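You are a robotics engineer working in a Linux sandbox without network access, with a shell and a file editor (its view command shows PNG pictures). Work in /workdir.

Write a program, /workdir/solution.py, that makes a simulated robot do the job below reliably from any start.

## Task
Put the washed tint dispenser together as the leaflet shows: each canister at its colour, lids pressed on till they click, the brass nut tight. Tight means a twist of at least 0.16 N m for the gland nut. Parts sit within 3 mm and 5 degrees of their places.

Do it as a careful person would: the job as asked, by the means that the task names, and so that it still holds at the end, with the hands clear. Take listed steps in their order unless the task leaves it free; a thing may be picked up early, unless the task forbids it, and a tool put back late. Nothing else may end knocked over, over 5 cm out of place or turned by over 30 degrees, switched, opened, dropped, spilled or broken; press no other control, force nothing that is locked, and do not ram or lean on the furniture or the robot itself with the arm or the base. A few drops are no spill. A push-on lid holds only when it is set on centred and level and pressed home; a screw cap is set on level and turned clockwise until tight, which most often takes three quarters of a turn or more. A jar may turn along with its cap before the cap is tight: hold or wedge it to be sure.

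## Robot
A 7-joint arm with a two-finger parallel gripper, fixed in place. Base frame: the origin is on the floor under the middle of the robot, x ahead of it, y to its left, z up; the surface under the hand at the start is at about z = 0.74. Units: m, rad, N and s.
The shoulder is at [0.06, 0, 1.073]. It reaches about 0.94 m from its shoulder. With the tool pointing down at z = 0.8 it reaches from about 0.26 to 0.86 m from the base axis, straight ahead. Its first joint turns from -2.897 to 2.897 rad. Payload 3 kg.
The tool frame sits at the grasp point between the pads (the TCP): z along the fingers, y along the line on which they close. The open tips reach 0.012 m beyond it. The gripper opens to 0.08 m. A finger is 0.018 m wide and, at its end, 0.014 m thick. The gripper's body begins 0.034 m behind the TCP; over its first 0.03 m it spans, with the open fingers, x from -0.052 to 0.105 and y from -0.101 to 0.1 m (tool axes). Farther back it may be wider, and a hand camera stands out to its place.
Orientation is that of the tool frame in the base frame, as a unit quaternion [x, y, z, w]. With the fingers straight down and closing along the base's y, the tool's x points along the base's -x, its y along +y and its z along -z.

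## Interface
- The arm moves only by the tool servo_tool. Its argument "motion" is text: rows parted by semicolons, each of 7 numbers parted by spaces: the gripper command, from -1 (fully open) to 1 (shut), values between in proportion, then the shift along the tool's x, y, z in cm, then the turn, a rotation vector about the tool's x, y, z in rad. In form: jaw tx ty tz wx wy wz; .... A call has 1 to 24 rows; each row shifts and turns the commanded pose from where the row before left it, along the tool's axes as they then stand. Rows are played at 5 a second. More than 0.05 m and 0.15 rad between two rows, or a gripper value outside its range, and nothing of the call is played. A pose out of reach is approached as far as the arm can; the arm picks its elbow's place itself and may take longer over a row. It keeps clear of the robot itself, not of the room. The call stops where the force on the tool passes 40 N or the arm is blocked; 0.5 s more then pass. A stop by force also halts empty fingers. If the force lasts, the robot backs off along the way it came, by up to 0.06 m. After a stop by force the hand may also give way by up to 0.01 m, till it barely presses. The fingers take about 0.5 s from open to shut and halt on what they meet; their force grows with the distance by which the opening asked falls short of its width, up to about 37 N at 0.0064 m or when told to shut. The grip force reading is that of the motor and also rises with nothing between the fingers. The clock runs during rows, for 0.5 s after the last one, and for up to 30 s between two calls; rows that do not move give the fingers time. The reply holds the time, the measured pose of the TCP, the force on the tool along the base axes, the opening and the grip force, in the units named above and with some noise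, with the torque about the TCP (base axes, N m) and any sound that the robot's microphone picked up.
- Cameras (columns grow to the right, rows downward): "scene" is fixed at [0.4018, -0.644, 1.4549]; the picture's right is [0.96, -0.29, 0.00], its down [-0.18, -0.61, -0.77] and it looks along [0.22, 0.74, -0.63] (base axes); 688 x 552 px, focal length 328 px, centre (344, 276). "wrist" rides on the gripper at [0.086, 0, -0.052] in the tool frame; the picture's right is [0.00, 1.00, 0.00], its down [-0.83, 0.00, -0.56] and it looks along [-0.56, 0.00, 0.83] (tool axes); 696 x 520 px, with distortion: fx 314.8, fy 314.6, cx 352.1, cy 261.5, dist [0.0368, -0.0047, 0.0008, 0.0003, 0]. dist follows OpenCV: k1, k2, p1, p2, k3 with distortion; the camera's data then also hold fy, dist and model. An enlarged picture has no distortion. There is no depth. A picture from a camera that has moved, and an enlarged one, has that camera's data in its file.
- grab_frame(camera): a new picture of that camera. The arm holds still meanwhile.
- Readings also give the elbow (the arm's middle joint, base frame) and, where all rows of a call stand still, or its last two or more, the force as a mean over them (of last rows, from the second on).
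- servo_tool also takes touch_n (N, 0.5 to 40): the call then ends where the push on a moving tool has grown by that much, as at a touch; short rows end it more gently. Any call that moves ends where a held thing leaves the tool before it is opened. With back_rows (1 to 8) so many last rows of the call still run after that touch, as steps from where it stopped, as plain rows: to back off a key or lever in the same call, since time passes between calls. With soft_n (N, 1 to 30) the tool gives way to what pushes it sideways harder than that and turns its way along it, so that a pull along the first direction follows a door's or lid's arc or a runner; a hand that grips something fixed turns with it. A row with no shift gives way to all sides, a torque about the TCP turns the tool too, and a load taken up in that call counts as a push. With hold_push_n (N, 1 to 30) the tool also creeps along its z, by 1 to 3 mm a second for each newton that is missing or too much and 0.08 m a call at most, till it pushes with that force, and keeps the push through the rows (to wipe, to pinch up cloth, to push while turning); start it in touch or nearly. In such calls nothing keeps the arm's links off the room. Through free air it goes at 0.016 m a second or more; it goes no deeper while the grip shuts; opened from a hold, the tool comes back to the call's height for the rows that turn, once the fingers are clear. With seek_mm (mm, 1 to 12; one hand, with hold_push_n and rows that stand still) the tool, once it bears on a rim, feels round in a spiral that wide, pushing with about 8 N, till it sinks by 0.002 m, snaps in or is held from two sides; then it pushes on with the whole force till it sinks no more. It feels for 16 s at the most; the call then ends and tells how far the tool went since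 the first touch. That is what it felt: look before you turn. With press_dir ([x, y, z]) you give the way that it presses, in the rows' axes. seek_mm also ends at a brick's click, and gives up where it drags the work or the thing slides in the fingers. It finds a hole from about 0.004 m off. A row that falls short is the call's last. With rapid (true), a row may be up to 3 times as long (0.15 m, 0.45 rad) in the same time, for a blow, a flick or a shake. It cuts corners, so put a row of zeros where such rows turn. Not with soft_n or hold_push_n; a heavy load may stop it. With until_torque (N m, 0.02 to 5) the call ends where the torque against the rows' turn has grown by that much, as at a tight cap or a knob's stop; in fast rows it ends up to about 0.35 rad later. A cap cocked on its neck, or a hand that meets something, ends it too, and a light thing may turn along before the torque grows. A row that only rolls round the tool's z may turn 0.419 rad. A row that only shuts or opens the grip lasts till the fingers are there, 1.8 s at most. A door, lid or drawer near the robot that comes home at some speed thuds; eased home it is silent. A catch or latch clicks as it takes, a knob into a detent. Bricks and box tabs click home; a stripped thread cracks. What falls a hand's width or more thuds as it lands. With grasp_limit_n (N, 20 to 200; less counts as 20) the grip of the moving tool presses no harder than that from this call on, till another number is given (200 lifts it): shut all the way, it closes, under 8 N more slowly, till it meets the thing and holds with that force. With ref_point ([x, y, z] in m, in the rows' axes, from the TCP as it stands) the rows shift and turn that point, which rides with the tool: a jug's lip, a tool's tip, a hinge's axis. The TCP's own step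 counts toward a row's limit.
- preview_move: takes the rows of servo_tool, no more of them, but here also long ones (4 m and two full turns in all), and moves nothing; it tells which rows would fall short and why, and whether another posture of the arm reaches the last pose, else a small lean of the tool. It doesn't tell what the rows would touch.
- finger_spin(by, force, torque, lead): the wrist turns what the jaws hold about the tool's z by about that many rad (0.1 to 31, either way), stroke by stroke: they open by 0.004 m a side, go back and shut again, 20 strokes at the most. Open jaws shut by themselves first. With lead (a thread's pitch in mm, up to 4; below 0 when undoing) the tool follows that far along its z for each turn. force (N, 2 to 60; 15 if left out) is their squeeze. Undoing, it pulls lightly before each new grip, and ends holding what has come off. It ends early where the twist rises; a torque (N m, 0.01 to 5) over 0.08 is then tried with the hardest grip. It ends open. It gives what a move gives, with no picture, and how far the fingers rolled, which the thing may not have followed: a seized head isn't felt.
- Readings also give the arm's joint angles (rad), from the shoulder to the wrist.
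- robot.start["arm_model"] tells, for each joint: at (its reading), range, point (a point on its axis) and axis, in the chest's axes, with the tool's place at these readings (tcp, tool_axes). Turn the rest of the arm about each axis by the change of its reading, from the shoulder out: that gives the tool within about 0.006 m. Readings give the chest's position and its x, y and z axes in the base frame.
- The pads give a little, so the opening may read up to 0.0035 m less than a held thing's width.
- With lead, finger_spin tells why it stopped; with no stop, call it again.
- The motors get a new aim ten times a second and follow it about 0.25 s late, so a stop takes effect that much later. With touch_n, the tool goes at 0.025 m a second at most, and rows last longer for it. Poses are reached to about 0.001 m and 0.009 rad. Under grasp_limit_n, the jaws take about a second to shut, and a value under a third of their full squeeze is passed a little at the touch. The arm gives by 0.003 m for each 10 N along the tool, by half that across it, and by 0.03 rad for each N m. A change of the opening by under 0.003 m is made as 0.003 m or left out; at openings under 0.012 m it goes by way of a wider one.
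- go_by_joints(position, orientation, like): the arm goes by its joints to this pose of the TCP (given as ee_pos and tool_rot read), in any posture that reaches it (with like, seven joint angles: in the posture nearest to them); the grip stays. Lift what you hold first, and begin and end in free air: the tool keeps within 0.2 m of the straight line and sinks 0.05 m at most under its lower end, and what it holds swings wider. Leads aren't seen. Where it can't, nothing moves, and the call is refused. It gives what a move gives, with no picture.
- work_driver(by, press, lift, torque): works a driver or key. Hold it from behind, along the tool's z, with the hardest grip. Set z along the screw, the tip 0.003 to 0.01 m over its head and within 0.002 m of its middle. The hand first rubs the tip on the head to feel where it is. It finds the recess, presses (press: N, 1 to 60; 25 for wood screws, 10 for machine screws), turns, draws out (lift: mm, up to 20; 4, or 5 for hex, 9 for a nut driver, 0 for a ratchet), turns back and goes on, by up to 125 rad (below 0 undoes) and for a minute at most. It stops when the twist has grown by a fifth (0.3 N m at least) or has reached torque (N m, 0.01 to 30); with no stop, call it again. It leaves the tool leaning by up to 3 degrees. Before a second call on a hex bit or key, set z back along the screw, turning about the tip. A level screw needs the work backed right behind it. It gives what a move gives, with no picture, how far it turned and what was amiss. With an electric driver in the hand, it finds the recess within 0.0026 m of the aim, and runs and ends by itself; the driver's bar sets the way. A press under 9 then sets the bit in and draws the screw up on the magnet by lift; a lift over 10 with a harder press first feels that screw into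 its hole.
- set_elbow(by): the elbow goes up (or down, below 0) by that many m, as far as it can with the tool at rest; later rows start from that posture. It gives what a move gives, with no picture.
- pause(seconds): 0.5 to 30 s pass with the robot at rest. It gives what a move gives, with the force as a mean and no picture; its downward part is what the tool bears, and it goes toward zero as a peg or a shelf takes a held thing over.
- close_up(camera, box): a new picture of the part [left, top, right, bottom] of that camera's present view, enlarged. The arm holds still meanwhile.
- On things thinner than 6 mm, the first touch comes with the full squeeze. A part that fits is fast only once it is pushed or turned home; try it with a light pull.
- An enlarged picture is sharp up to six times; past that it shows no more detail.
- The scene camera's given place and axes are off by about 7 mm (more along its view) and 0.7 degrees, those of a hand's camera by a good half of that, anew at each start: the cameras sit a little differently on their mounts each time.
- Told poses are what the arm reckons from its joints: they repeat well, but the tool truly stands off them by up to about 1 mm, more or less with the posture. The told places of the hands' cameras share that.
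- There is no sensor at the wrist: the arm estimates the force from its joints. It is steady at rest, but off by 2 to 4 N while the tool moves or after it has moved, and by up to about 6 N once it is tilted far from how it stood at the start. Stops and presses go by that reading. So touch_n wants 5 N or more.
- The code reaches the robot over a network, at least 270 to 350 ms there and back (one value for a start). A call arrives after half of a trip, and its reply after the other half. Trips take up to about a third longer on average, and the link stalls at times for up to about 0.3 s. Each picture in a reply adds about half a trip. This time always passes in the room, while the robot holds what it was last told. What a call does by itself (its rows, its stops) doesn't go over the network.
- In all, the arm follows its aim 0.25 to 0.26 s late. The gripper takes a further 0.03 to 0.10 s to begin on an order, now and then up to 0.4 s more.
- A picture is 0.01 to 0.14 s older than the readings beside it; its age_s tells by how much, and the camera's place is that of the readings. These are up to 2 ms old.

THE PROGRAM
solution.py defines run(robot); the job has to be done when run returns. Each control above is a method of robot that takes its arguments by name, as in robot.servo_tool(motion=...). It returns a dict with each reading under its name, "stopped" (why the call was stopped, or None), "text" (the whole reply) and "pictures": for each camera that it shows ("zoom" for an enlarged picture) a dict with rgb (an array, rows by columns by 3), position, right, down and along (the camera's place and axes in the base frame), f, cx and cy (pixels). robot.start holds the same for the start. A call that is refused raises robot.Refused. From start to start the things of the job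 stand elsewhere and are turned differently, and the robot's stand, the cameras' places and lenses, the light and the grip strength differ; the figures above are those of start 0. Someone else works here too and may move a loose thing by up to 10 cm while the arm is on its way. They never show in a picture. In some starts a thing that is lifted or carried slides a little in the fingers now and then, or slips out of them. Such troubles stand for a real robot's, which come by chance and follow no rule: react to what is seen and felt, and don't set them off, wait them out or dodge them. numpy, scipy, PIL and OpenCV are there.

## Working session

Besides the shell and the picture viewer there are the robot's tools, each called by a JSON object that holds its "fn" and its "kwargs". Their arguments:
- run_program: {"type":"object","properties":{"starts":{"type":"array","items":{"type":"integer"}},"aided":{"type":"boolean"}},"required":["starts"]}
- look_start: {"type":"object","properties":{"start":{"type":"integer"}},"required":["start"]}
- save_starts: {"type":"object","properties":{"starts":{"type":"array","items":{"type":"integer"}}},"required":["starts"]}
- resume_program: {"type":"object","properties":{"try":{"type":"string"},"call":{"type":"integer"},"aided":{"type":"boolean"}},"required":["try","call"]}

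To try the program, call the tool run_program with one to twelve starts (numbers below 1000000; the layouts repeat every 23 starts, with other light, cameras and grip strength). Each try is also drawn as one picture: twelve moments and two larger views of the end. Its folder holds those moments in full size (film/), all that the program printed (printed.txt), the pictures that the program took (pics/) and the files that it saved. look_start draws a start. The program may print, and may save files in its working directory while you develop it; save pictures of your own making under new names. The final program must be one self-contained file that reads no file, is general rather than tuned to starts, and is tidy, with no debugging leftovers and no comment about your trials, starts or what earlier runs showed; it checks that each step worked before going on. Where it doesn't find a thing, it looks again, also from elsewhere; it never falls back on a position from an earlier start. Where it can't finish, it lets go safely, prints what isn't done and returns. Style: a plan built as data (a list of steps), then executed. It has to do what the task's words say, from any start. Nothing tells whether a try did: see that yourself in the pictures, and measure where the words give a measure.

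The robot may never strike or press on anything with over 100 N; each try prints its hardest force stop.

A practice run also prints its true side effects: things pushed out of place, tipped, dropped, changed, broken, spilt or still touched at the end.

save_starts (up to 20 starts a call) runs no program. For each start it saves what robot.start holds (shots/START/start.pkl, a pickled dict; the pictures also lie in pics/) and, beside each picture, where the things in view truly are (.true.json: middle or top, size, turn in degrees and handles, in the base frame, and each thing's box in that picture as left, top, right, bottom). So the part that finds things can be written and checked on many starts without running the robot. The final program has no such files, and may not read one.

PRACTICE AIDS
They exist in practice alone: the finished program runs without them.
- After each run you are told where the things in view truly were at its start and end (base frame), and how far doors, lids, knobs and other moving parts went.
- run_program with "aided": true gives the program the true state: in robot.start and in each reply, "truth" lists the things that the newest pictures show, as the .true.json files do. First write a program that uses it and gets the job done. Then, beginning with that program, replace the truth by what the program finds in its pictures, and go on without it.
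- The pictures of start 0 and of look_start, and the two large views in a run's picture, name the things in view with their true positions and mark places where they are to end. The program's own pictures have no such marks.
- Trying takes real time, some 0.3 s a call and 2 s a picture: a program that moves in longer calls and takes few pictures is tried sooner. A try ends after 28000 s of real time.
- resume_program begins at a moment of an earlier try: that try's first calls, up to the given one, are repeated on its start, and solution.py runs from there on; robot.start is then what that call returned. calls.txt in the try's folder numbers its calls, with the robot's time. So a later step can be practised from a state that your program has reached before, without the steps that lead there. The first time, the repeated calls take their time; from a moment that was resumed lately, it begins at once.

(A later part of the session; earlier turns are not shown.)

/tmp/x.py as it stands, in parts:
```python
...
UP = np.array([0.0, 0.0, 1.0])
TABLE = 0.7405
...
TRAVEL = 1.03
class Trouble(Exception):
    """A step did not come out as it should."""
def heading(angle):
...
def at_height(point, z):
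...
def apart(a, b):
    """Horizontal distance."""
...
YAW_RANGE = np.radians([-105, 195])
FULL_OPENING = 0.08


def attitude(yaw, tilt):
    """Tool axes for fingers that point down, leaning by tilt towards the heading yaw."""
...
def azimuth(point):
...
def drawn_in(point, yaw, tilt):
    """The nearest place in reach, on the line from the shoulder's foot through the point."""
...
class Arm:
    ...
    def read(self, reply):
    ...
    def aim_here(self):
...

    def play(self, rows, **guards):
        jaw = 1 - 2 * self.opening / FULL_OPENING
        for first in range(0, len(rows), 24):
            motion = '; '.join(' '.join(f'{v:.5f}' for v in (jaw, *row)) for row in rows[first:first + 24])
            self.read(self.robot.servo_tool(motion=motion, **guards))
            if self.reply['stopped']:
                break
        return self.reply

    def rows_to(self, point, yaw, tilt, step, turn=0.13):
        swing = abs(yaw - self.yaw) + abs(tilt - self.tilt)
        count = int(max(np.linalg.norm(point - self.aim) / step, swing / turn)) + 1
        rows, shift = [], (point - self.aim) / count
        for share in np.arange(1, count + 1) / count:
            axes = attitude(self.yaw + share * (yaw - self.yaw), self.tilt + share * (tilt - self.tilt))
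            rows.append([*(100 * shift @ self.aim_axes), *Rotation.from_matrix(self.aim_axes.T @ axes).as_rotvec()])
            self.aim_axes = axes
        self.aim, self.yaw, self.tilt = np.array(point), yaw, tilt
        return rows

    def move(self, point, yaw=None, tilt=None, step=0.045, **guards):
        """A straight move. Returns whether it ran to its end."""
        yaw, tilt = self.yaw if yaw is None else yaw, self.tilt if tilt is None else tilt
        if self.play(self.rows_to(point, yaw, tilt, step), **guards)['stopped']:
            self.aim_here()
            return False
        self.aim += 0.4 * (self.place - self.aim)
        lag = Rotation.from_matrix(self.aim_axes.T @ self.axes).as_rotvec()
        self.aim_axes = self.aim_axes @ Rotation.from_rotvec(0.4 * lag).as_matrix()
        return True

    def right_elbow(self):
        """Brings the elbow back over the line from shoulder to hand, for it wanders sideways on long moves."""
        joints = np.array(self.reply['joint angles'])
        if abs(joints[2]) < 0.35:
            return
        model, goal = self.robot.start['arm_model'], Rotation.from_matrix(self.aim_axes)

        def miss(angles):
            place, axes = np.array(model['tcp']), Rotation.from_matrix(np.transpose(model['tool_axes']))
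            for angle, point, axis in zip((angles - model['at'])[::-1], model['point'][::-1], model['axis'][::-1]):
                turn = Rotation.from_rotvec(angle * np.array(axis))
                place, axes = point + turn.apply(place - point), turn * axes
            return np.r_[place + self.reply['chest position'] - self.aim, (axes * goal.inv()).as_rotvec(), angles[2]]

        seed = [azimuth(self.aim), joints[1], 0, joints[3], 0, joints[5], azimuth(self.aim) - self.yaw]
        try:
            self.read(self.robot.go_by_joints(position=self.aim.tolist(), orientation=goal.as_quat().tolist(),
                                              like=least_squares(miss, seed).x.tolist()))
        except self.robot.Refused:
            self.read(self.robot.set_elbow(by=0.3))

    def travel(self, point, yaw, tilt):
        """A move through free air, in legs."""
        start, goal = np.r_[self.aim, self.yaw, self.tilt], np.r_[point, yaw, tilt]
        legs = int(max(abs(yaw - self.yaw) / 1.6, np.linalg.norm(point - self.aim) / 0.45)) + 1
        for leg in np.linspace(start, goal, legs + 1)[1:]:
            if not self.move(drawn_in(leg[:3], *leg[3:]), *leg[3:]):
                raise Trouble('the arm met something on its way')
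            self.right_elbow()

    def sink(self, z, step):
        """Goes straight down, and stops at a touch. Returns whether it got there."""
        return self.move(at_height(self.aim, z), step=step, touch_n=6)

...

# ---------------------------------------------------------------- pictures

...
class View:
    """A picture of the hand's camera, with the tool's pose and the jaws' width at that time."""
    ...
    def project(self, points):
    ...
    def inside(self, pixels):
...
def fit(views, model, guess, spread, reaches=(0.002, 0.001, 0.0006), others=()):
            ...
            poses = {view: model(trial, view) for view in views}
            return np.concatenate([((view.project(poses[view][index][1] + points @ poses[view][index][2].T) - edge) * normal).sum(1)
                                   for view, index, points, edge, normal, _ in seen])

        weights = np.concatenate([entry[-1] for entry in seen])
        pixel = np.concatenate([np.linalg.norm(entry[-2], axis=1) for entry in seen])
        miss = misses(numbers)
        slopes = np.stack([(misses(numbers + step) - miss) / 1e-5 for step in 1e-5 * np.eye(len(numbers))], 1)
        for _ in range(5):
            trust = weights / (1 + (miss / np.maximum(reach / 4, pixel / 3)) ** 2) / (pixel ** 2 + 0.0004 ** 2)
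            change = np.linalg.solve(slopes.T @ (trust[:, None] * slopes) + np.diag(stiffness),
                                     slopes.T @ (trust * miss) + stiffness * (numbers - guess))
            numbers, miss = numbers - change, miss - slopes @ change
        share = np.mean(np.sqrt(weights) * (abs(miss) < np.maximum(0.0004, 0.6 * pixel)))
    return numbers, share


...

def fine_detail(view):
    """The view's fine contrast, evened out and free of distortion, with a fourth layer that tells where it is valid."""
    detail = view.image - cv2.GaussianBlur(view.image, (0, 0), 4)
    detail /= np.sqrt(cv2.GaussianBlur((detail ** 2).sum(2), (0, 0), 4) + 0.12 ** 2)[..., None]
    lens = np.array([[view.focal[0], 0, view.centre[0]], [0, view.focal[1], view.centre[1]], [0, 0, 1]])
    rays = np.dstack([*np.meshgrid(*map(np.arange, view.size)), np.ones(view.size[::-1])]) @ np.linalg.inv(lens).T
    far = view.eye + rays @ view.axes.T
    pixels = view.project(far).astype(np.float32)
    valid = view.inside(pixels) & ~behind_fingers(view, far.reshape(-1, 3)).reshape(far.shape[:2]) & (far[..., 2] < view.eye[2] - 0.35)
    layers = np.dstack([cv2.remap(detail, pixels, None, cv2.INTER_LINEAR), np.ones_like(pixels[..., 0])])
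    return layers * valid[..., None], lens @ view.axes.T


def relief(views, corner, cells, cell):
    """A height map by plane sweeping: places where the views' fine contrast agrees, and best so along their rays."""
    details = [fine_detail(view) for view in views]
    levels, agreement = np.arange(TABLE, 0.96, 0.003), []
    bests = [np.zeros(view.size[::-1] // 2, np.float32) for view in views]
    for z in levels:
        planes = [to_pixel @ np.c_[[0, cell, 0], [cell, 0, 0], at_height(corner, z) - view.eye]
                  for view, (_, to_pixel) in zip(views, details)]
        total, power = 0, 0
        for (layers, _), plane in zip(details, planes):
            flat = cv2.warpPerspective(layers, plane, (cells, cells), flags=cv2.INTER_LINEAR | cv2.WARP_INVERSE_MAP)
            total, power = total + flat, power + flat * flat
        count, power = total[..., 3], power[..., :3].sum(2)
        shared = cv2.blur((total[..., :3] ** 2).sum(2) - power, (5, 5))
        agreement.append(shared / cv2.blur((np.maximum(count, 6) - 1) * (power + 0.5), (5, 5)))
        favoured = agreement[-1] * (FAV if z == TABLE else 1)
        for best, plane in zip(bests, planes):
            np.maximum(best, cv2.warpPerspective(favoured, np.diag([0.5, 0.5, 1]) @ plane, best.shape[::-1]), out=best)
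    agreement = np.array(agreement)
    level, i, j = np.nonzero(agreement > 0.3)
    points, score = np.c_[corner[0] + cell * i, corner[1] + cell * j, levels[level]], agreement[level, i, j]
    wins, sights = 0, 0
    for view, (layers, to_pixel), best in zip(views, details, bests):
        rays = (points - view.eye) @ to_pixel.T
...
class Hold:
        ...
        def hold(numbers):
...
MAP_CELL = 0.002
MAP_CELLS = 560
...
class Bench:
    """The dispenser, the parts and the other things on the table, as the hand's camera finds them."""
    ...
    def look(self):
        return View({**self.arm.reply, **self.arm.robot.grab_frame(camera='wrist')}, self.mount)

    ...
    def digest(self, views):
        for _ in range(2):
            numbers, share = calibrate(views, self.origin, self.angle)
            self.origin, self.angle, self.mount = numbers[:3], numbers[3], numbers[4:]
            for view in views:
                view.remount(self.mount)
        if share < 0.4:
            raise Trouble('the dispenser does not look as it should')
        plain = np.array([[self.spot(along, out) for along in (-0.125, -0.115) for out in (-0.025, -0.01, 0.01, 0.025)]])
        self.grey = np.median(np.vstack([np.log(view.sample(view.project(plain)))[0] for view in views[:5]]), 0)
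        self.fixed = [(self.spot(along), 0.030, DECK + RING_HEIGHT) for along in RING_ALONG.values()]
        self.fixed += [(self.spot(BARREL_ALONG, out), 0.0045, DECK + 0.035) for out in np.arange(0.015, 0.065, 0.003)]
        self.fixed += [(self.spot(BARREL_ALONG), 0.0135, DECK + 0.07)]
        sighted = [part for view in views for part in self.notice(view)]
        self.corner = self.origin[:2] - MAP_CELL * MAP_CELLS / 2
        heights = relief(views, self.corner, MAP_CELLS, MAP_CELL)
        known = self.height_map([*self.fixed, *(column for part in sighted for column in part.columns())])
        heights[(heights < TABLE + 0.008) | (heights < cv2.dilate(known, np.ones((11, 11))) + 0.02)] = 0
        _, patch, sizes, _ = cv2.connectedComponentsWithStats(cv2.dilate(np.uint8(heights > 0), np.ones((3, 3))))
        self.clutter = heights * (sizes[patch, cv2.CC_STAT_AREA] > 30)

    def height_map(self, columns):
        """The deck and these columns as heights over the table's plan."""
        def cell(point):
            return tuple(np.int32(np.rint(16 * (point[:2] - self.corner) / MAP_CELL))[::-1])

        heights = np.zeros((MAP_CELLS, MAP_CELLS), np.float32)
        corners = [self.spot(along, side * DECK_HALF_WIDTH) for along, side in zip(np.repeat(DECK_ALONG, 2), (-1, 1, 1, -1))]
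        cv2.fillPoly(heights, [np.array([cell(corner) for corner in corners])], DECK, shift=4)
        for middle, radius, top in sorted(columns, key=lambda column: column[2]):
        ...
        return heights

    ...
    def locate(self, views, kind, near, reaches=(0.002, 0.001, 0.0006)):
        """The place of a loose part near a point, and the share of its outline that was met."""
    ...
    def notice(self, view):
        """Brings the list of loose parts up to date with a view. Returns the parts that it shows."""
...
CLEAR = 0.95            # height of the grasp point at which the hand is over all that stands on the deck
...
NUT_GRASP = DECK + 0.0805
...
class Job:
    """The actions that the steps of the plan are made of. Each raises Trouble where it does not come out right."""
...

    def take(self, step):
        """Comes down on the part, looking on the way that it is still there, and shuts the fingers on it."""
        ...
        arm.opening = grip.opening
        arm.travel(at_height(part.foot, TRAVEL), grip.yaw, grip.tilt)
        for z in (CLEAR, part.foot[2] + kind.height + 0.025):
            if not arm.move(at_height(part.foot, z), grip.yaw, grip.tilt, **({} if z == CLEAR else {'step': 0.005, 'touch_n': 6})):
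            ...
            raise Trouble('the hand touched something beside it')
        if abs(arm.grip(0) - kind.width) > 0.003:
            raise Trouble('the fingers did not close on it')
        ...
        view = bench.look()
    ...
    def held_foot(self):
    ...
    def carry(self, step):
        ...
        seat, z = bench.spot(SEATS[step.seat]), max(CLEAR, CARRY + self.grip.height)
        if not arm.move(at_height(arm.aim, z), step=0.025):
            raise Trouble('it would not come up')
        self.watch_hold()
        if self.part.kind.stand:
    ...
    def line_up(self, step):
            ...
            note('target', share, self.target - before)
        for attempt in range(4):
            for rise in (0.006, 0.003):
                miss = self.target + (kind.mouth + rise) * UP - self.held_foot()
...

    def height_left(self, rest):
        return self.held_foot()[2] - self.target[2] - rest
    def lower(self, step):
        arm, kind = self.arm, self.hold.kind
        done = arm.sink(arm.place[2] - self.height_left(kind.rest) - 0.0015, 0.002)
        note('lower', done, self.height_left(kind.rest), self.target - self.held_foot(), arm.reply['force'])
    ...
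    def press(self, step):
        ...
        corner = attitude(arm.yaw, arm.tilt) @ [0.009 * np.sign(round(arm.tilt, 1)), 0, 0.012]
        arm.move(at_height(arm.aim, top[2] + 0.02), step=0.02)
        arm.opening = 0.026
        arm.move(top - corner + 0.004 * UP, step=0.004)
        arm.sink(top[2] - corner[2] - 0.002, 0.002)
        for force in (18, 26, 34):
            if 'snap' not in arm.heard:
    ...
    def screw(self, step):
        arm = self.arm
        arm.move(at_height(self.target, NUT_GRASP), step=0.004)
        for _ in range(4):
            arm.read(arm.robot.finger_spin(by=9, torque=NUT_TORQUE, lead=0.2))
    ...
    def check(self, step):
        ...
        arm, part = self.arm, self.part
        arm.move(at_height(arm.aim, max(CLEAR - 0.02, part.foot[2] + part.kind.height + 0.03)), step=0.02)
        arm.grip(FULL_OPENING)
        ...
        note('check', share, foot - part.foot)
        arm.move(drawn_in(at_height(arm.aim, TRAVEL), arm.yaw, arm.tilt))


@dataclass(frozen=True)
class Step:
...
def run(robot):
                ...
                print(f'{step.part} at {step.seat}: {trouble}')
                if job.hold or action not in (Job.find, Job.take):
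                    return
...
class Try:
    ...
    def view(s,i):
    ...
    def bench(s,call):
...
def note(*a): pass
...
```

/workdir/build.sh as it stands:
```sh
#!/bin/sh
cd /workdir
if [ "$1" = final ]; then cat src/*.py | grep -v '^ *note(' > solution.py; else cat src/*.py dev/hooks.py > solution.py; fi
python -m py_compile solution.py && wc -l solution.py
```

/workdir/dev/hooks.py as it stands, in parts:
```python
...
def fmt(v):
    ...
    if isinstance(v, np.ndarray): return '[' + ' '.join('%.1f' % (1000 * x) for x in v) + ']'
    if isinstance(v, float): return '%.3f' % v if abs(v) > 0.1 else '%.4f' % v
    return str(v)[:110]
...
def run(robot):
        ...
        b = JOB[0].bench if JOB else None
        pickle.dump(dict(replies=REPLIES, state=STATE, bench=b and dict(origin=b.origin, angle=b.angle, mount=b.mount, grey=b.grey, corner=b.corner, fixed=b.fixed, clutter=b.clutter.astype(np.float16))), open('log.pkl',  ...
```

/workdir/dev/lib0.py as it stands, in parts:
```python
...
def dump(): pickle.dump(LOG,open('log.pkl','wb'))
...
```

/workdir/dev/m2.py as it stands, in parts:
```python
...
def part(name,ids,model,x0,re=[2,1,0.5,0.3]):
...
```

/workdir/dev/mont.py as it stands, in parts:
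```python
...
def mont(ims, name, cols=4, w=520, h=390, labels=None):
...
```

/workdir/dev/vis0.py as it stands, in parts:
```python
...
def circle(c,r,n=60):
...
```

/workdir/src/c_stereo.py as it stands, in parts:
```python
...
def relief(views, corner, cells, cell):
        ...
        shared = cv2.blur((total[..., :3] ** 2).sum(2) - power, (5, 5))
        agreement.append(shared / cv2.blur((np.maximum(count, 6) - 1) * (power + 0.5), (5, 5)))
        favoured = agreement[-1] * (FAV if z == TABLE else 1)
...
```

View /workdir/pics/c.png

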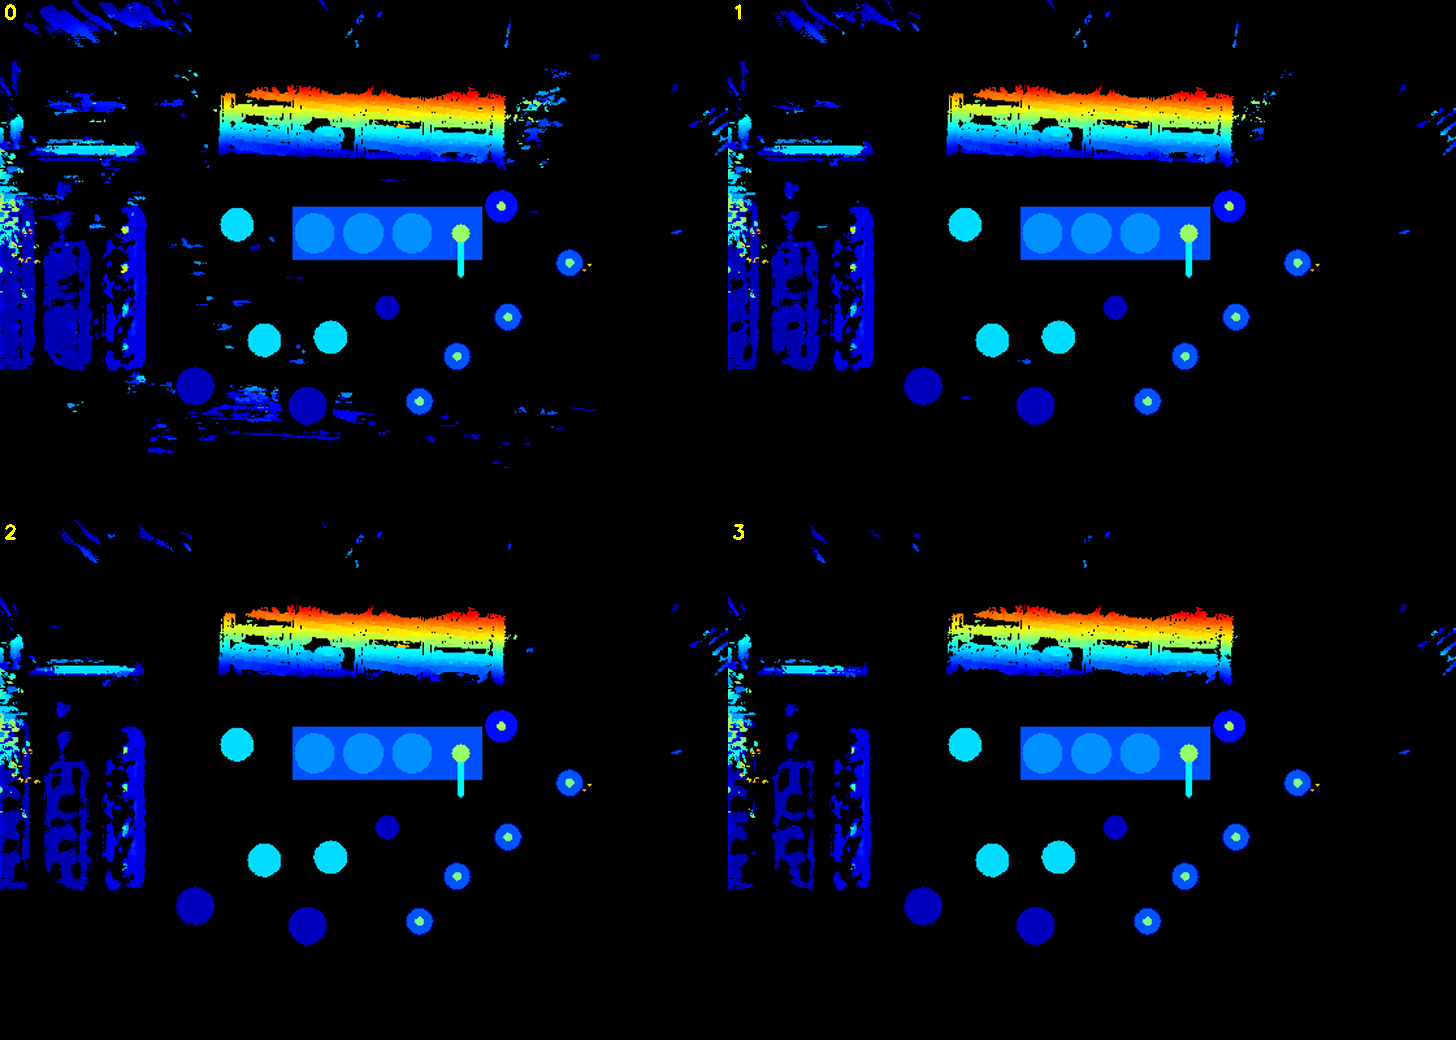

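```bash
cd /workdir; python - <<'E'
s=open('src/c_stereo.py').read()
s=s.replace("FAV if z","1.7 if z")
s=s.replace('''def fine_detail(view):
    """The view's fine contrast, evened out and free of distortion, with a fourth layer that tells where it is valid."""
''','''def fine_detail(view, columns):
    """The view's fine contrast, evened out and free of distortion, with a fourth layer that is 0 on fingers and known columns."""
    unknown = np.ones(view.size[::-1], np.float32)
    for middle, radius, top in columns:
        rims = [at_height(middle, z) + (radius + 0.004) * heading(angle) for z in (TABLE, top + 0.004) for angle in np.arange(0, 6, 0.5)]
        cv2.fillConvexPoly(unknown, cv2.convexHull(np.int32(view.project(np.array(rims)))), 0)
''')
s=s.replace('''    layers = np.dstack([cv2.remap(detail, pixels, None, cv2.INTER_LINEAR), np.ones_like(pixels[..., 0])])
    return layers * valid[..., None], lens @ view.axes.T''','''    layers = cv2.remap(np.dstack([detail * unknown[..., None], unknown]), pixels, None, cv2.INTER_LINEAR)
    return layers * valid[..., None], lens @ view.axes.T''')
s=s.replace("def relief(views, corner, cells, cell):","def relief(views, columns, corner, cells, cell):").replace("fine_detail(view) for","fine_detail(view, columns) for")
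open('src/c_stereo.py','w').write(s)
s=open('src/e_bench.py').read()
a=s.index("        sighted = [part for view"); b=s.index("    def height_map")
s=s[:a]+'''        sighted = {(part.kind, *part.foot.round(2)): part for view in views for part in self.notice(view)}
        columns = [*self.fixed, *(column for part in sighted.values() for column in part.columns())]
        self.corner = self.origin[:2] - MAP_CELL * MAP_CELLS / 2
        heights = relief(views, columns, self.corner, MAP_CELLS, MAP_CELL)
        heights[(heights < TABLE + 0.008) | (heights < cv2.dilate(self.height_map(self.fixed), np.ones((7, 7))) + 0.02)] = 0
        heights = cv2.dilate(heights, np.ones((3, 3)))
        _, patch, sizes, _ = cv2.connectedComponentsWithStats(np.uint8(heights > 0))
        self.clutter = cv2.dilate(heights * (sizes[patch, cv2.CC_STAT_AREA] > 30), np.ones((3, 3)))

'''+s[b:]
s=s.replace('''        return View({**self.arm.reply, **self.arm.robot.grab_frame(camera='wrist')}, self.mount)''',
'''        readings = self.arm.read(self.arm.robot.pause(seconds=0.5))
        return View({**readings, **self.arm.robot.grab_frame(camera='wrist')}, self.mount)''')
open('src/e_bench.py','w').write(s)

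s=open('src/a_base.py').read()
a=s.index("    def play(self"); b=s.index("    def right_elbow")
s=s[:a]+'''    def play(self, rows, **guards):
        """Returns whether the rows ran to their end."""
        jaw = 1 - 2 * self.opening / FULL_OPENING
        for first in range(0, len(rows), 24):
            motion = '; '.join(' '.join(f'{v:.5f}' for v in (jaw, *row)) for row in rows[first:first + 24])
            if self.read(self.robot.servo_tool(motion=motion, **guards))['stopped']:
                self.aim_here()
                return False
        return True

    def rows_to(self, point, yaw, tilt, step, turn=0.13):
        swing = abs(yaw - self.yaw) + abs(tilt - self.tilt)
        count = int(max(np.linalg.norm(point - self.aim) / step, swing / turn)) + 1
        rows, shift = [], (point - self.aim) / count
        for share in np.arange(1, count + 1) / count:
            axes = attitude(self.yaw + share * (yaw - self.yaw), self.tilt + share * (tilt - self.tilt))
            rows.append([*(100 * shift @ self.aim_axes), *Rotation.from_matrix(self.aim_axes.T @ axes).as_rotvec()])
            self.aim_axes = axes
        self.aim, self.yaw, self.tilt = np.array(point), yaw, tilt
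        return rows

    def move(self, point, yaw=None, tilt=None, step=0.045):
        """A straight move through free air."""
        if not self.play(self.rows_to(point, self.yaw if yaw is None else yaw, self.tilt if tilt is None else tilt, step)):
            raise Trouble(self.reply['stopped'])

    def shift(self, way, step=0.02, **guards):
        """A fine move without turning. Returns whether it ran to its end."""
        return self.play(self.rows_to(self.aim + way, self.yaw, self.tilt, step) + STILL, **guards)

    def approach(self, way):
        """A fine move that ends in the same run-up every time, so that the joints' friction leaves the same error."""
        run_up = 0.008 * UP + 0.003 * heading(azimuth(self.aim) + np.pi / 2)
        rows = self.rows_to(self.aim + way + run_up, self.yaw, self.tilt, 0.02) + STILL
        self.play(rows + self.rows_to(self.aim - run_up, self.yaw, self.tilt, 0.003) + STILL)

'''+s[b:]
s=s.replace('''FULL_OPENING = 0.08
''','''FULL_OPENING = 0.08
STILL = [[0] * 6] * 2
''')
s=s.replace('''            if not self.move(drawn_in(leg[:3], *leg[3:]), *leg[3:]):
                raise Trouble('the arm met something on its way')
''','''            self.move(drawn_in(leg[:3], *leg[3:]), *leg[3:])
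''')
a=s.index("    def sink("); b=s.index("# ---------------------------------------------------------------- pictures")
s=s[:a]+'''    def rise(self, z, step=0.025):
        """Goes straight up, and takes its bearings anew, for presses leave the commanded pose off the true one."""
        self.move(drawn_in(at_height(self.aim, z), self.yaw, self.tilt), step=step)
        if np.linalg.norm(self.place - self.aim) > 0.0015 or abs(self.axes - self.aim_axes).max() > 0.012:
            self.aim_here()

    def sink(self, depth, step):
        """Goes straight down, and stops at a touch. Returns whether it got there."""
        return self.shift(-depth * UP, step, touch_n=6)

    def push(self, force, twist=0.0, **guards):
        """Presses straight down with a force, meanwhile turning about the vertical."""
        rows = (self.rows_to(self.aim, self.yaw + twist, self.tilt, 1, 0.08) if twist else STILL) + STILL
        if self.play(rows, hold_push_n=force, press_dir=(-UP @ self.aim_axes).tolist(), **guards):
            self.aim = self.place - 0.0003 * force * UP

    def grip(self, opening):
        self.opening = opening
        self.play(STILL)
        return self.width


'''+s[b:]
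open('src/a_base.py','w').write(s)

s=open('src/f_job.py').read()
a=s.index("        for z in (CLEAR, part.foot"); b=s.index("        if abs(arm.grip(0)")
s=s[:a]+'''        arm.move(at_height(part.foot, CLEAR))
        self.follow(part)
        arm.move(at_height(part.foot, arm.aim[2]))
        if not arm.sink(arm.place[2] - part.foot[2] - kind.height - 0.025, 0.005):
            raise Trouble('the hand touched something over it')
        self.follow(part)
        arm.shift(part.foot + (kind.height + 0.018) * UP - arm.place)
        if not arm.sink(arm.place[2] - part.foot[2] - grip.height, 0.003):
            raise Trouble('the hand touched something beside it')
'''+s[b:]
s=s.replace('''    def take(self, step):''','''    def follow(self, part):
        foot, share = self.bench.locate([self.bench.look()], part.kind, part.foot)
        note('locate', share, foot - part.foot)
        if share < part.kind.proof - 0.1:
            raise Trouble('it is no longer where it was')
        part.foot = foot

    def take(self, step):''')
s=s.replace('''        if not arm.move(at_height(arm.aim, z), step=0.025):
            raise Trouble('it would not come up')
''','''        arm.rise(z)
''')
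a=s.index("        for attempt in range(4):\n            for rise"); b=s.index("    def height_left")
s=s[:a]+'''        for _ in range(5):
            arm.approach(self.target + (kind.mouth + 0.003) * UP - self.held_foot())
            note('miss', self.target - self.held_foot())
            if apart(self.target, self.held_foot()) < 0.0003:
                break

'''+s[b:]
s=s.replace("arm.sink(arm.place[2] - self.height_left(kind.rest) - 0.0015, 0.002)","arm.sink(self.height_left(kind.rest) + 0.0015, 0.002)")
s=s.replace('''        arm.move(at_height(arm.aim, top[2] + 0.02), step=0.02)
        arm.opening = 0.026
        arm.move(top - corner + 0.004 * UP, step=0.004)
        arm.sink(top[2] - corner[2] - 0.002, 0.002)
''','''        arm.rise(top[2] + 0.02)
        arm.opening = 0.026
        arm.shift(top - corner + 0.004 * UP - arm.place, 0.004)
        arm.sink(0.006, 0.002)
''')
s=s.replace("        arm.move(at_height(self.target, NUT_GRASP), step=0.004)\n","        arm.shift(at_height(self.target, NUT_GRASP) - arm.place, 0.004)\n")
s=s.replace("arm.move(at_height(arm.aim, max(CLEAR - 0.02, part.foot[2] + part.kind.height + 0.03)), step=0.02)","arm.rise(max(CLEAR - 0.02, part.foot[2] + part.kind.height + 0.03))")
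s=s.replace("        arm.move(drawn_in(at_height(arm.aim, TRAVEL), arm.yaw, arm.tilt))\n\n\n","        arm.rise(TRAVEL, 0.045)\n\n\n")
a=s.index("                if job.hold or action not in")
s=s[:a]+'''                note('TROUBLE', trouble, job.arm.place)
                if job.hold and job.arm.width < job.hold.kind.width - 0.003:
                    job.hold = None
                elif job.hold or action not in (Job.find, Job.take):
                    return
                job.arm.grip(job.grip.opening)
                job.arm.rise(TRAVEL)
        else:
            return
'''
open('src/f_job.py','w').write(s)
E
sed -i 's/isinstance(v, float)/isinstance(v, (float, np.floating))/' dev/hooks.py
cat > /tmp/t.py <<'E'
T=Try('024_start1'); ims=[]
V=[T.view(i) for i in T.frames[:22]]; B=Bench(None); B.origin,B.angle=T.b['origin'],T.b['angle']; B.digest(V)
H=np.maximum(B.height_map([*B.fixed,*(c for p in B.parts for c in p.columns())]),B.clutter)
im=cv2.applyColorMap(np.uint8(np.clip((H-0.74)/0.22*255,0,255)),cv2.COLORMAP_JET)*(H>0)[...,None]
mont([im[::-1,::-1,::-1][100:-60]],'pics/c.png',1,728,520)
E
cat src/*.py dev/off.py /tmp/t.py > /tmp/x.py; python /tmp/x.py; ./build.sh
```

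```text
1047 solution.py
```

View /workdir/pics/c.png

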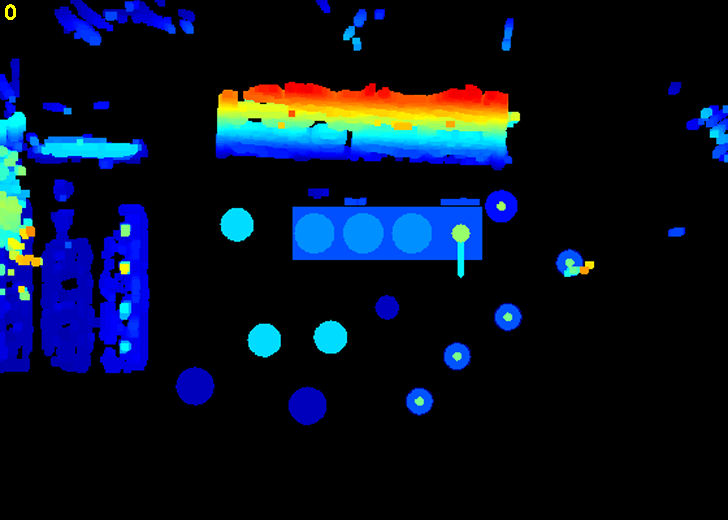

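```bash
cd /workdir; cat >> /tmp/t.py <<'E'
i,j=np.nonzero(B.clutter>0.84); P=np.c_[B.corner[0]+i*MAP_CELL,B.corner[1]+j*MAP_CELL,B.clutter[i,j]]; P=P[np.hypot(P[:,0]-0.67,P[:,1]+0.45)<0.06]
p=P[P[:,2]>0.88].mean(0); print(p); ims=[]; lab=[]
for k,v in enumerate(V):
    u=v.project(p)
    if v.inside(u):
        im=v.rgb.copy(); cv2.circle(im,tuple(np.int32(u)),8,(255,0,0),1); im=cv2.copyMakeBorder(im,80,80,80,80,0); x,y=np.int32(u); ims.append(im[y:y+160,x:x+160]); lab.append(k)
mont(ims,'pics/c.png',6,220,220,lab)
E
cat src/*.py dev/off.py /tmp/t.py > /tmp/x.py; python /tmp/x.py
```

```text
[ 0.6625 -0.4572  0.8919]
```

View /workdir/pics/c.png

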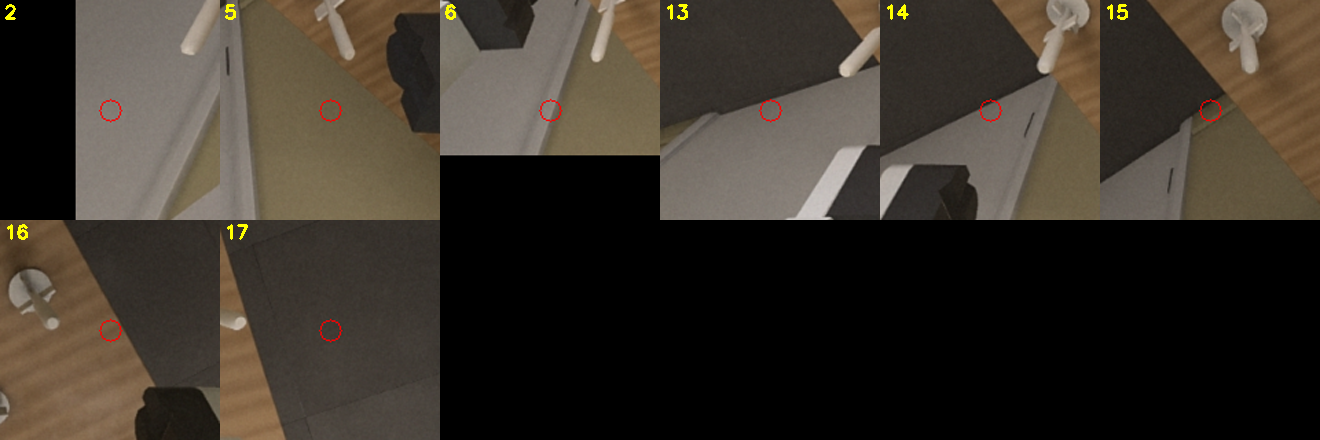

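```bash
cd /workdir; python - <<'E'
s=open('src/c_stereo.py').read()
s=s.replace("np.maximum(count, 6)","np.maximum(count, 9)")
open('src/c_stereo.py','w').write(s)
s=open('dev/hooks.py').read()
s=s.replace("pickle.dump(dict(replies","pickle.dump(dict(model=robot.start.get('arm_model'), replies")
open('dev/hooks.py','w').write(s)
E
./build.sh
```

```text
1047 solution.py
```

{"fn": "run_program", "kwargs": {"starts": [0,2,4,6,13,16]}}

```text
start 0: the program ran to its end; ended at 178 s after 103 calls; force stops 0; side effects: tint red is still touched; picture: runs/026_start0/film.png
truly, at the start (base frame, m): red tint canister middle [0.372, 0.68, 0.777], turned -136.0 degrees; stirring paddle middle [0.534, 0.246, 0.794], turned -114.0 degrees; yellow tint canister middle [0.526, 0.726, 0.777], turned -59.0 degrees; stirring paddle middle [0.607, 0.174, 0.794], turned 129.0 degrees; blue tint canister middle [0.459, 0.591, 0.777], turned -51.0 degrees; stirring paddle middle [0.624, 0.392, 0.794], turned 119.0 degrees; pump plunger middle [0.797, 0.285, 0.801], turned -48.0 degrees; canister lid middle [0.324, 0.446, 0.746], turned -103.0 degrees; canister lid middle [0.469, 0.309, 0.746], turned 113.0 degrees; canister lid middle [0.506, 0.423, 0.746], turned 40.0 degrees; gland nut middle [0.466, 0.48, 0.747], turned -33.0 degrees; short post middle [0.237, 0.668, 0.783], turned -45.0 degrees; short post middle [0.279, 0.711, 0.783], turned -45.0 degrees; long post middle [0.322, 0.753, 0.811], turned -45.0 degrees; post holder middle [0.301, 0.732, 0.75], turned -45.0 degrees
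truly, at the end (base frame, m): red tint canister middle [0.568, 0.584, 0.831], turned -153.0 degrees; stirring paddle middle [0.534, 0.246, 0.794], turned -114.0 degrees; yellow tint canister middle [0.526, 0.726, 0.777], turned -59.0 degrees; stirring paddle middle [0.607, 0.174, 0.794], turned 129.0 degrees; blue tint canister middle [0.459, 0.591, 0.777], turned -51.0 degrees; stirring paddle middle [0.624, 0.392, 0.794], turned 119.0 degrees; pump plunger middle [0.797, 0.285, 0.801], turned -48.0 degrees; canister lid middle [0.324, 0.446, 0.746], turned -103.0 degrees; canister lid middle [0.469, 0.309, 0.746], turned 113.0 degrees; canister lid middle [0.506, 0.423, 0.746], turned 40.0 degrees; gland nut middle [0.466, 0.48, 0.747], turned -33.0 degrees; leaflet middle [0.86, 0.586, 0.873], turned -52.0 degrees; long post middle [0.364, 0.795, 0.811], turned -45.0 degrees; long post middle [0.322, 0.753, 0.811], turned -45.0 degrees; post holder middle [0.301, 0.732, 0.75], turned -45.0 degrees; short post middle [0.279, 0.711, 0.783], turned -45.0 degrees
truly, parts that move: light switch rocker turns from -7 (shut) to 7 (open) degrees: 7 at the start, 7 to 7 on the way, 7 at the end
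red canister at red: it would not go in

start 2: the program ran to its end; ended at 353 s after 204 calls; force stops 1, the hardest at 53 N; side effects: tint paddle2 is still touched; picture: runs/026_start2/film.png
truly, at the start (base frame, m): red tint canister middle [0.4, 0.729, 0.777], turned -30.0 degrees; stirring paddle middle [0.554, 0.125, 0.794], turned -37.0 degrees; yellow tint canister middle [0.35, 0.602, 0.777], turned -31.0 degrees; stirring paddle middle [0.771, 0.347, 0.794], turned 109.0 degrees; blue tint canister middle [0.412, 0.524, 0.777], turned -19.0 degrees; stirring paddle middle [0.633, 0.349, 0.794], turned -152.0 degrees; pump plunger middle [0.695, 0.288, 0.801], turned -7.0 degrees; canister lid middle [0.297, 0.444, 0.746], turned -33.0 degrees; canister lid middle [0.363, 0.293, 0.746], turned -93.0 degrees; canister lid middle [0.538, 0.447, 0.746], turned 142.0 degrees; gland nut middle [0.509, 0.349, 0.747], turned 122.0 degrees; short post middle [0.202, 0.633, 0.783], turned -45.0 degrees; short post middle [0.244, 0.675, 0.783], turned -45.0 degrees; long post middle [0.286, 0.718, 0.811], turned -45.0 degrees; post holder middle [0.265, 0.697, 0.75], turned -45.0 degrees; short shelf middle [0.185, 0.741, 0.745], turned 45.0 degrees
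truly, at the end (base frame, m): red tint canister middle [0.533, 0.549, 0.822], turned -151.0 degrees; stirring paddle middle [0.554, 0.125, 0.794], turned -37.0 degrees; yellow tint canister middle [0.586, 0.497, 0.822], turned -37.0 degrees; stirring paddle middle [0.771, 0.347, 0.794], turned 109.0 degrees; blue tint canister middle [0.639, 0.443, 0.822], turned 0.0 degrees; stirring paddle middle [0.629, 0.346, 0.845], turned -145.0 degrees; pump plunger middle [0.695, 0.288, 0.801], turned -7.0 degrees; canister lid middle [0.297, 0.444, 0.746], turned -33.0 degrees; canister lid middle [0.363, 0.293, 0.746], turned -93.0 degrees; canister lid middle [0.538, 0.447, 0.746], turned 142.0 degrees; gland nut middle [0.509, 0.349, 0.747], turned 122.0 degrees; plunger holder middle [0.695, 0.288, 0.755], turned -7.0 degrees; leaflet middle [0.795, 0.557, 0.873], turned -45.0 degrees
paddle at red: stopped in row 5: the force on the tool passed its limit at 53 N (the readings are from after the stop); the commanded pose is now the measured one

start 4: the program ran to its end; ended at 1002 s after 546 calls; force stops 0; side effects: none; picture: runs/026_start4/film.png
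truly, at the start (base frame, m): red tint canister middle [0.28, 0.663, 0.777], turned -53.0 degrees; stirring paddle middle [0.739, 0.296, 0.794], turned 154.0 degrees; yellow tint canister middle [0.479, 0.705, 0.777], turned -11.0 degrees; stirring paddle middle [0.518, 0.378, 0.794], turned 131.0 degrees; blue tint canister middle [0.396, 0.627, 0.777], turned -41.0 degrees; stirring paddle middle [0.517, 0.22, 0.794], turned 62.0 degrees; pump plunger middle [0.62, 0.235, 0.801], turned -44.0 degrees; canister lid middle [0.182, 0.523, 0.746], turned -27.0 degrees; canister lid middle [0.346, 0.557, 0.746], turned 151.0 degrees; canister lid middle [0.296, 0.394, 0.746], turned -93.0 degrees; gland nut middle [0.51, 0.469, 0.747], turned -98.0 degrees; short post middle [0.166, 0.668, 0.783], turned -45.0 degrees; short post middle [0.209, 0.711, 0.783], turned -45.0 degrees; long post middle [0.251, 0.753, 0.811], turned -45.0 degrees
truly, at the end (base frame, m): red tint canister middle [0.498, 0.585, 0.822], turned -71.0 degrees; stirring paddle middle [0.603, 0.48, 0.844], turned 173.0 degrees; yellow tint canister middle [0.551, 0.532, 0.822], turned 14.0 degrees; stirring paddle middle [0.499, 0.584, 0.844], turned 143.0 degrees; blue tint canister middle [0.603, 0.479, 0.822], turned -53.0 degrees; stirring paddle middle [0.551, 0.531, 0.844], turned 85.0 degrees; pump plunger middle [0.656, 0.426, 0.841], turned -32.0 degrees; canister lid middle [0.603, 0.479, 0.858], turned -14.0 degrees; canister lid middle [0.498, 0.585, 0.858], turned 164.0 degrees; canister lid middle [0.551, 0.532, 0.858], turned -75.0 degrees; gland nut middle [0.655, 0.426, 0.854], turned -147.0 degrees; leaflet middle [0.797, 0.579, 0.873], turned -43.0 degrees; plunger holder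 middle [0.62, 0.235, 0.755], turned -44.0 degrees
lid at blue: stopped in row 8: the held thing left the tool; the commanded pose is now the measured one
lid at blue: stopped in row 6: the held thing left the tool; the commanded pose is now the measured one

start 6: the program ran to its end; ended at 255 s after 150 calls; force stops 0; side effects: tint yellow is still touched; picture: runs/026_start6/film.png
truly, at the start (base frame, m): red tint canister middle [0.637, 0.156, 0.777], turned -143.0 degrees; stirring paddle middle [0.565, -0.449, 0.794], turned -61.0 degrees; yellow tint canister middle [0.729, 0.041, 0.777], turned -139.0 degrees; stirring paddle middle [0.742, -0.325, 0.794], turned -15.0 degrees; blue tint canister middle [0.605, 0.046, 0.777], turned 124.0 degrees; stirring paddle middle [0.538, -0.274, 0.794], turned 90.0 degrees; pump plunger middle [0.643, -0.372, 0.801], turned -95.0 degrees; canister lid middle [0.448, 0.1, 0.746], turned -74.0 degrees; canister lid middle [0.441, -0.065, 0.746], turned -118.0 degrees; canister lid middle [0.608, -0.093, 0.746], turned 175.0 degrees; gland nut middle [0.475, -0.223, 0.747], turned -47.0 degrees; plunger holder middle [0.643, -0.372, 0.755], turned -95.0 degrees
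truly, at the end (base frame, m): red tint canister middle [0.715, -0.039, 0.822], turned -162.0 degrees; stirring paddle middle [0.565, -0.449, 0.794], turned -61.0 degrees; yellow tint canister middle [0.716, -0.113, 0.835], turned 149.0 degrees; stirring paddle middle [0.742, -0.325, 0.794], turned -15.0 degrees; blue tint canister middle [0.605, 0.046, 0.777], turned 124.0 degrees; stirring paddle middle [0.538, -0.274, 0.794], turned 90.0 degrees; pump plunger middle [0.643, -0.372, 0.801], turned -95.0 degrees; canister lid middle [0.448, 0.1, 0.746], turned -74.0 degrees; canister lid middle [0.441, -0.065, 0.746], turned -118.0 degrees; canister lid middle [0.608, -0.093, 0.746], turned 175.0 degrees; gland nut middle [0.475, -0.223, 0.747], turned -47.0 degrees; leaflet middle [0.898, -0.042, 0.873], turned -84.0 degrees; plunger holder middle [0.643, -0.372, 0.755], turned -95.0 degrees; long post middle [0.72, 0.255, 0.811], turned -90.0 degrees; long post middle [0.66, 0.255, 0.811], turned -90.0 degrees; post holder middle [0.63, 0.255, 0.75], turned -90.0 degrees
truly, parts that move: light switch rocker turns from -7 (shut) to 7 (open) degrees: 7 at the start, 7 to 7 on the way, 7 at the end
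yellow canister at yellow: it would not go in

start 13: the program ran to its end; ended at 621 s after 348 calls; force stops 0; side effects: tint lid2 is still touched; picture: runs/026_start13/film.png
truly, at the start (base frame, m): red tint canister middle [0.823, -0.027, 0.777], turned -109.0 degrees; stirring paddle middle [0.323, 0.006, 0.794], turned 31.0 degrees; yellow tint canister middle [0.806, -0.188, 0.777], turned -71.0 degrees; stirring paddle middle [0.429, 0.305, 0.794], turned -60.0 degrees; blue tint canister middle [0.762, 0.075, 0.777], turned -161.0 degrees; stirring paddle middle [0.415, 0.047, 0.794], turned 120.0 degrees; pump plunger middle [0.438, 0.16, 0.801], turned -159.0 degrees; canister lid middle [0.72, 0.251, 0.746], turned -14.0 degrees; canister lid middle [0.74, 0.162, 0.746], turned -4.0 degrees; canister lid middle [0.643, 0.13, 0.746], turned 101.0 degrees; gland nut middle [0.476, 0.086, 0.747], turned -180.0 degrees; plunger holder middle [0.438, 0.16, 0.755], turned -159.0 degrees; leaflet middle [0.514, -0.217, 0.873], turned 172.0 degrees
truly, at the end (base frame, m): red tint canister middle [0.661, -0.015, 0.822], turned -108.0 degrees; stirring paddle middle [0.662, -0.014, 0.844], turned 28.0 degrees; yellow tint canister middle [0.587, -0.015, 0.822], turned 145.0 degrees; stirring paddle middle [0.51, -0.016, 0.844], turned -99.0 degrees; blue tint canister middle [0.511, -0.015, 0.822], turned -145.0 degrees; stirring paddle middle [0.586, -0.016, 0.844], turned 152.0 degrees; pump plunger middle [0.438, 0.16, 0.801], turned -159.0 degrees; canister lid middle [0.72, 0.251, 0.746], turned -14.0 degrees; canister lid middle [0.74, 0.162, 0.746], turned -4.0 degrees; canister lid middle [0.661, -0.014, 0.866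], turned 87.0 degrees; gland nut middle [0.476, 0.086, 0.747], turned -180.0 degrees; leaflet middle [0.514, -0.217, 0.873], turned 172.0 degrees; long post middle [0.955, -0.02, 0.811], turned 179.0 degrees; long post middle [0.955, 0.04, 0.811], turned -180.0 degrees; plunger holder middle [0.438, 0.16, 0.755], turned -159.0 degrees; post holder middle [0.955, 0.07, 0.75], turned -180.0 degrees
truly, parts that move: light switch rocker turns from -7 (shut) to 7 (open) degrees: 7 at the start, 7 to 7 on the way, 7 at the end
red canister at red: the hand touched something beside it
lid at red: it would not go in

start 16: the program ran to its end; ended at 474 s after 310 calls; force stops 0; side effects: none; picture: runs/026_start16/film.png
truly, at the start (base frame, m): red tint canister middle [0.739, 0.432, 0.777], turned -91.0 degrees; stirring paddle middle [0.881, 0.159, 0.794], turned -124.0 degrees; yellow tint canister middle [0.822, 0.43, 0.777], turned 125.0 degrees; stirring paddle middle [0.771, -0.115, 0.794], turned -55.0 degrees; blue tint canister middle [0.787, 0.336, 0.777], turned 148.0 degrees; stirring paddle middle [0.58, -0.084, 0.794], turned -21.0 degrees; pump plunger middle [0.853, -0.085, 0.801], turned -117.0 degrees; canister lid middle [0.671, 0.314, 0.746], turned 29.0 degrees; canister lid middle [0.514, 0.166, 0.746], turned -101.0 degrees; canister lid middle [0.678, 0.18, 0.746], turned 63.0 degrees; gland nut middle [0.745, 0.036, 0.747], turned 43.0 degrees
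truly, at the end (base frame, m): red tint canister middle [0.907, 0.256, 0.777], turned -155.0 degrees; stirring paddle middle [0.881, 0.159, 0.794], turned -124.0 degrees; yellow tint canister middle [0.822, 0.43, 0.777], turned 125.0 degrees; stirring paddle middle [0.771, -0.115, 0.794], turned -55.0 degrees; blue tint canister middle [0.787, 0.336, 0.777], turned 148.0 degrees; stirring paddle middle [0.58, -0.084, 0.794], turned -21.0 degrees; pump plunger middle [0.853, -0.085, 0.801], turned -117.0 degrees; canister lid middle [0.671, 0.314, 0.746], turned 29.0 degrees; canister lid middle [0.514, 0.166, 0.746], turned -101.0 degrees; canister lid middle [0.678, 0.18, 0.746], turned 63.0 degrees; gland nut middle [0.745, 0.036, 0.747], turned 43.0 degrees; long post middle [0.76, 0.555, 0.811], turned -90.0 degrees; long post middle [0.82, 0.555, 0.811], turned -90.0 degrees; short post middle [0.7, 0.555, 0.783], turned -90.0 degrees; short post middle [0.64, 0.555, 0.783], turned -90.0 degrees; post holder middle [0.73, 0.555, 0.75], turned -90.0 degrees
truly, parts that move: light switch rocker turns from -7 (shut) to 7 (open) degrees: 7 at the start, 7 to 7 on the way, 7 at the end
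yellow canister at yellow: the hand touched something beside it
yellow canister at yellow: it was not found
yellow canister at yellow: the fingers did not close on it
```

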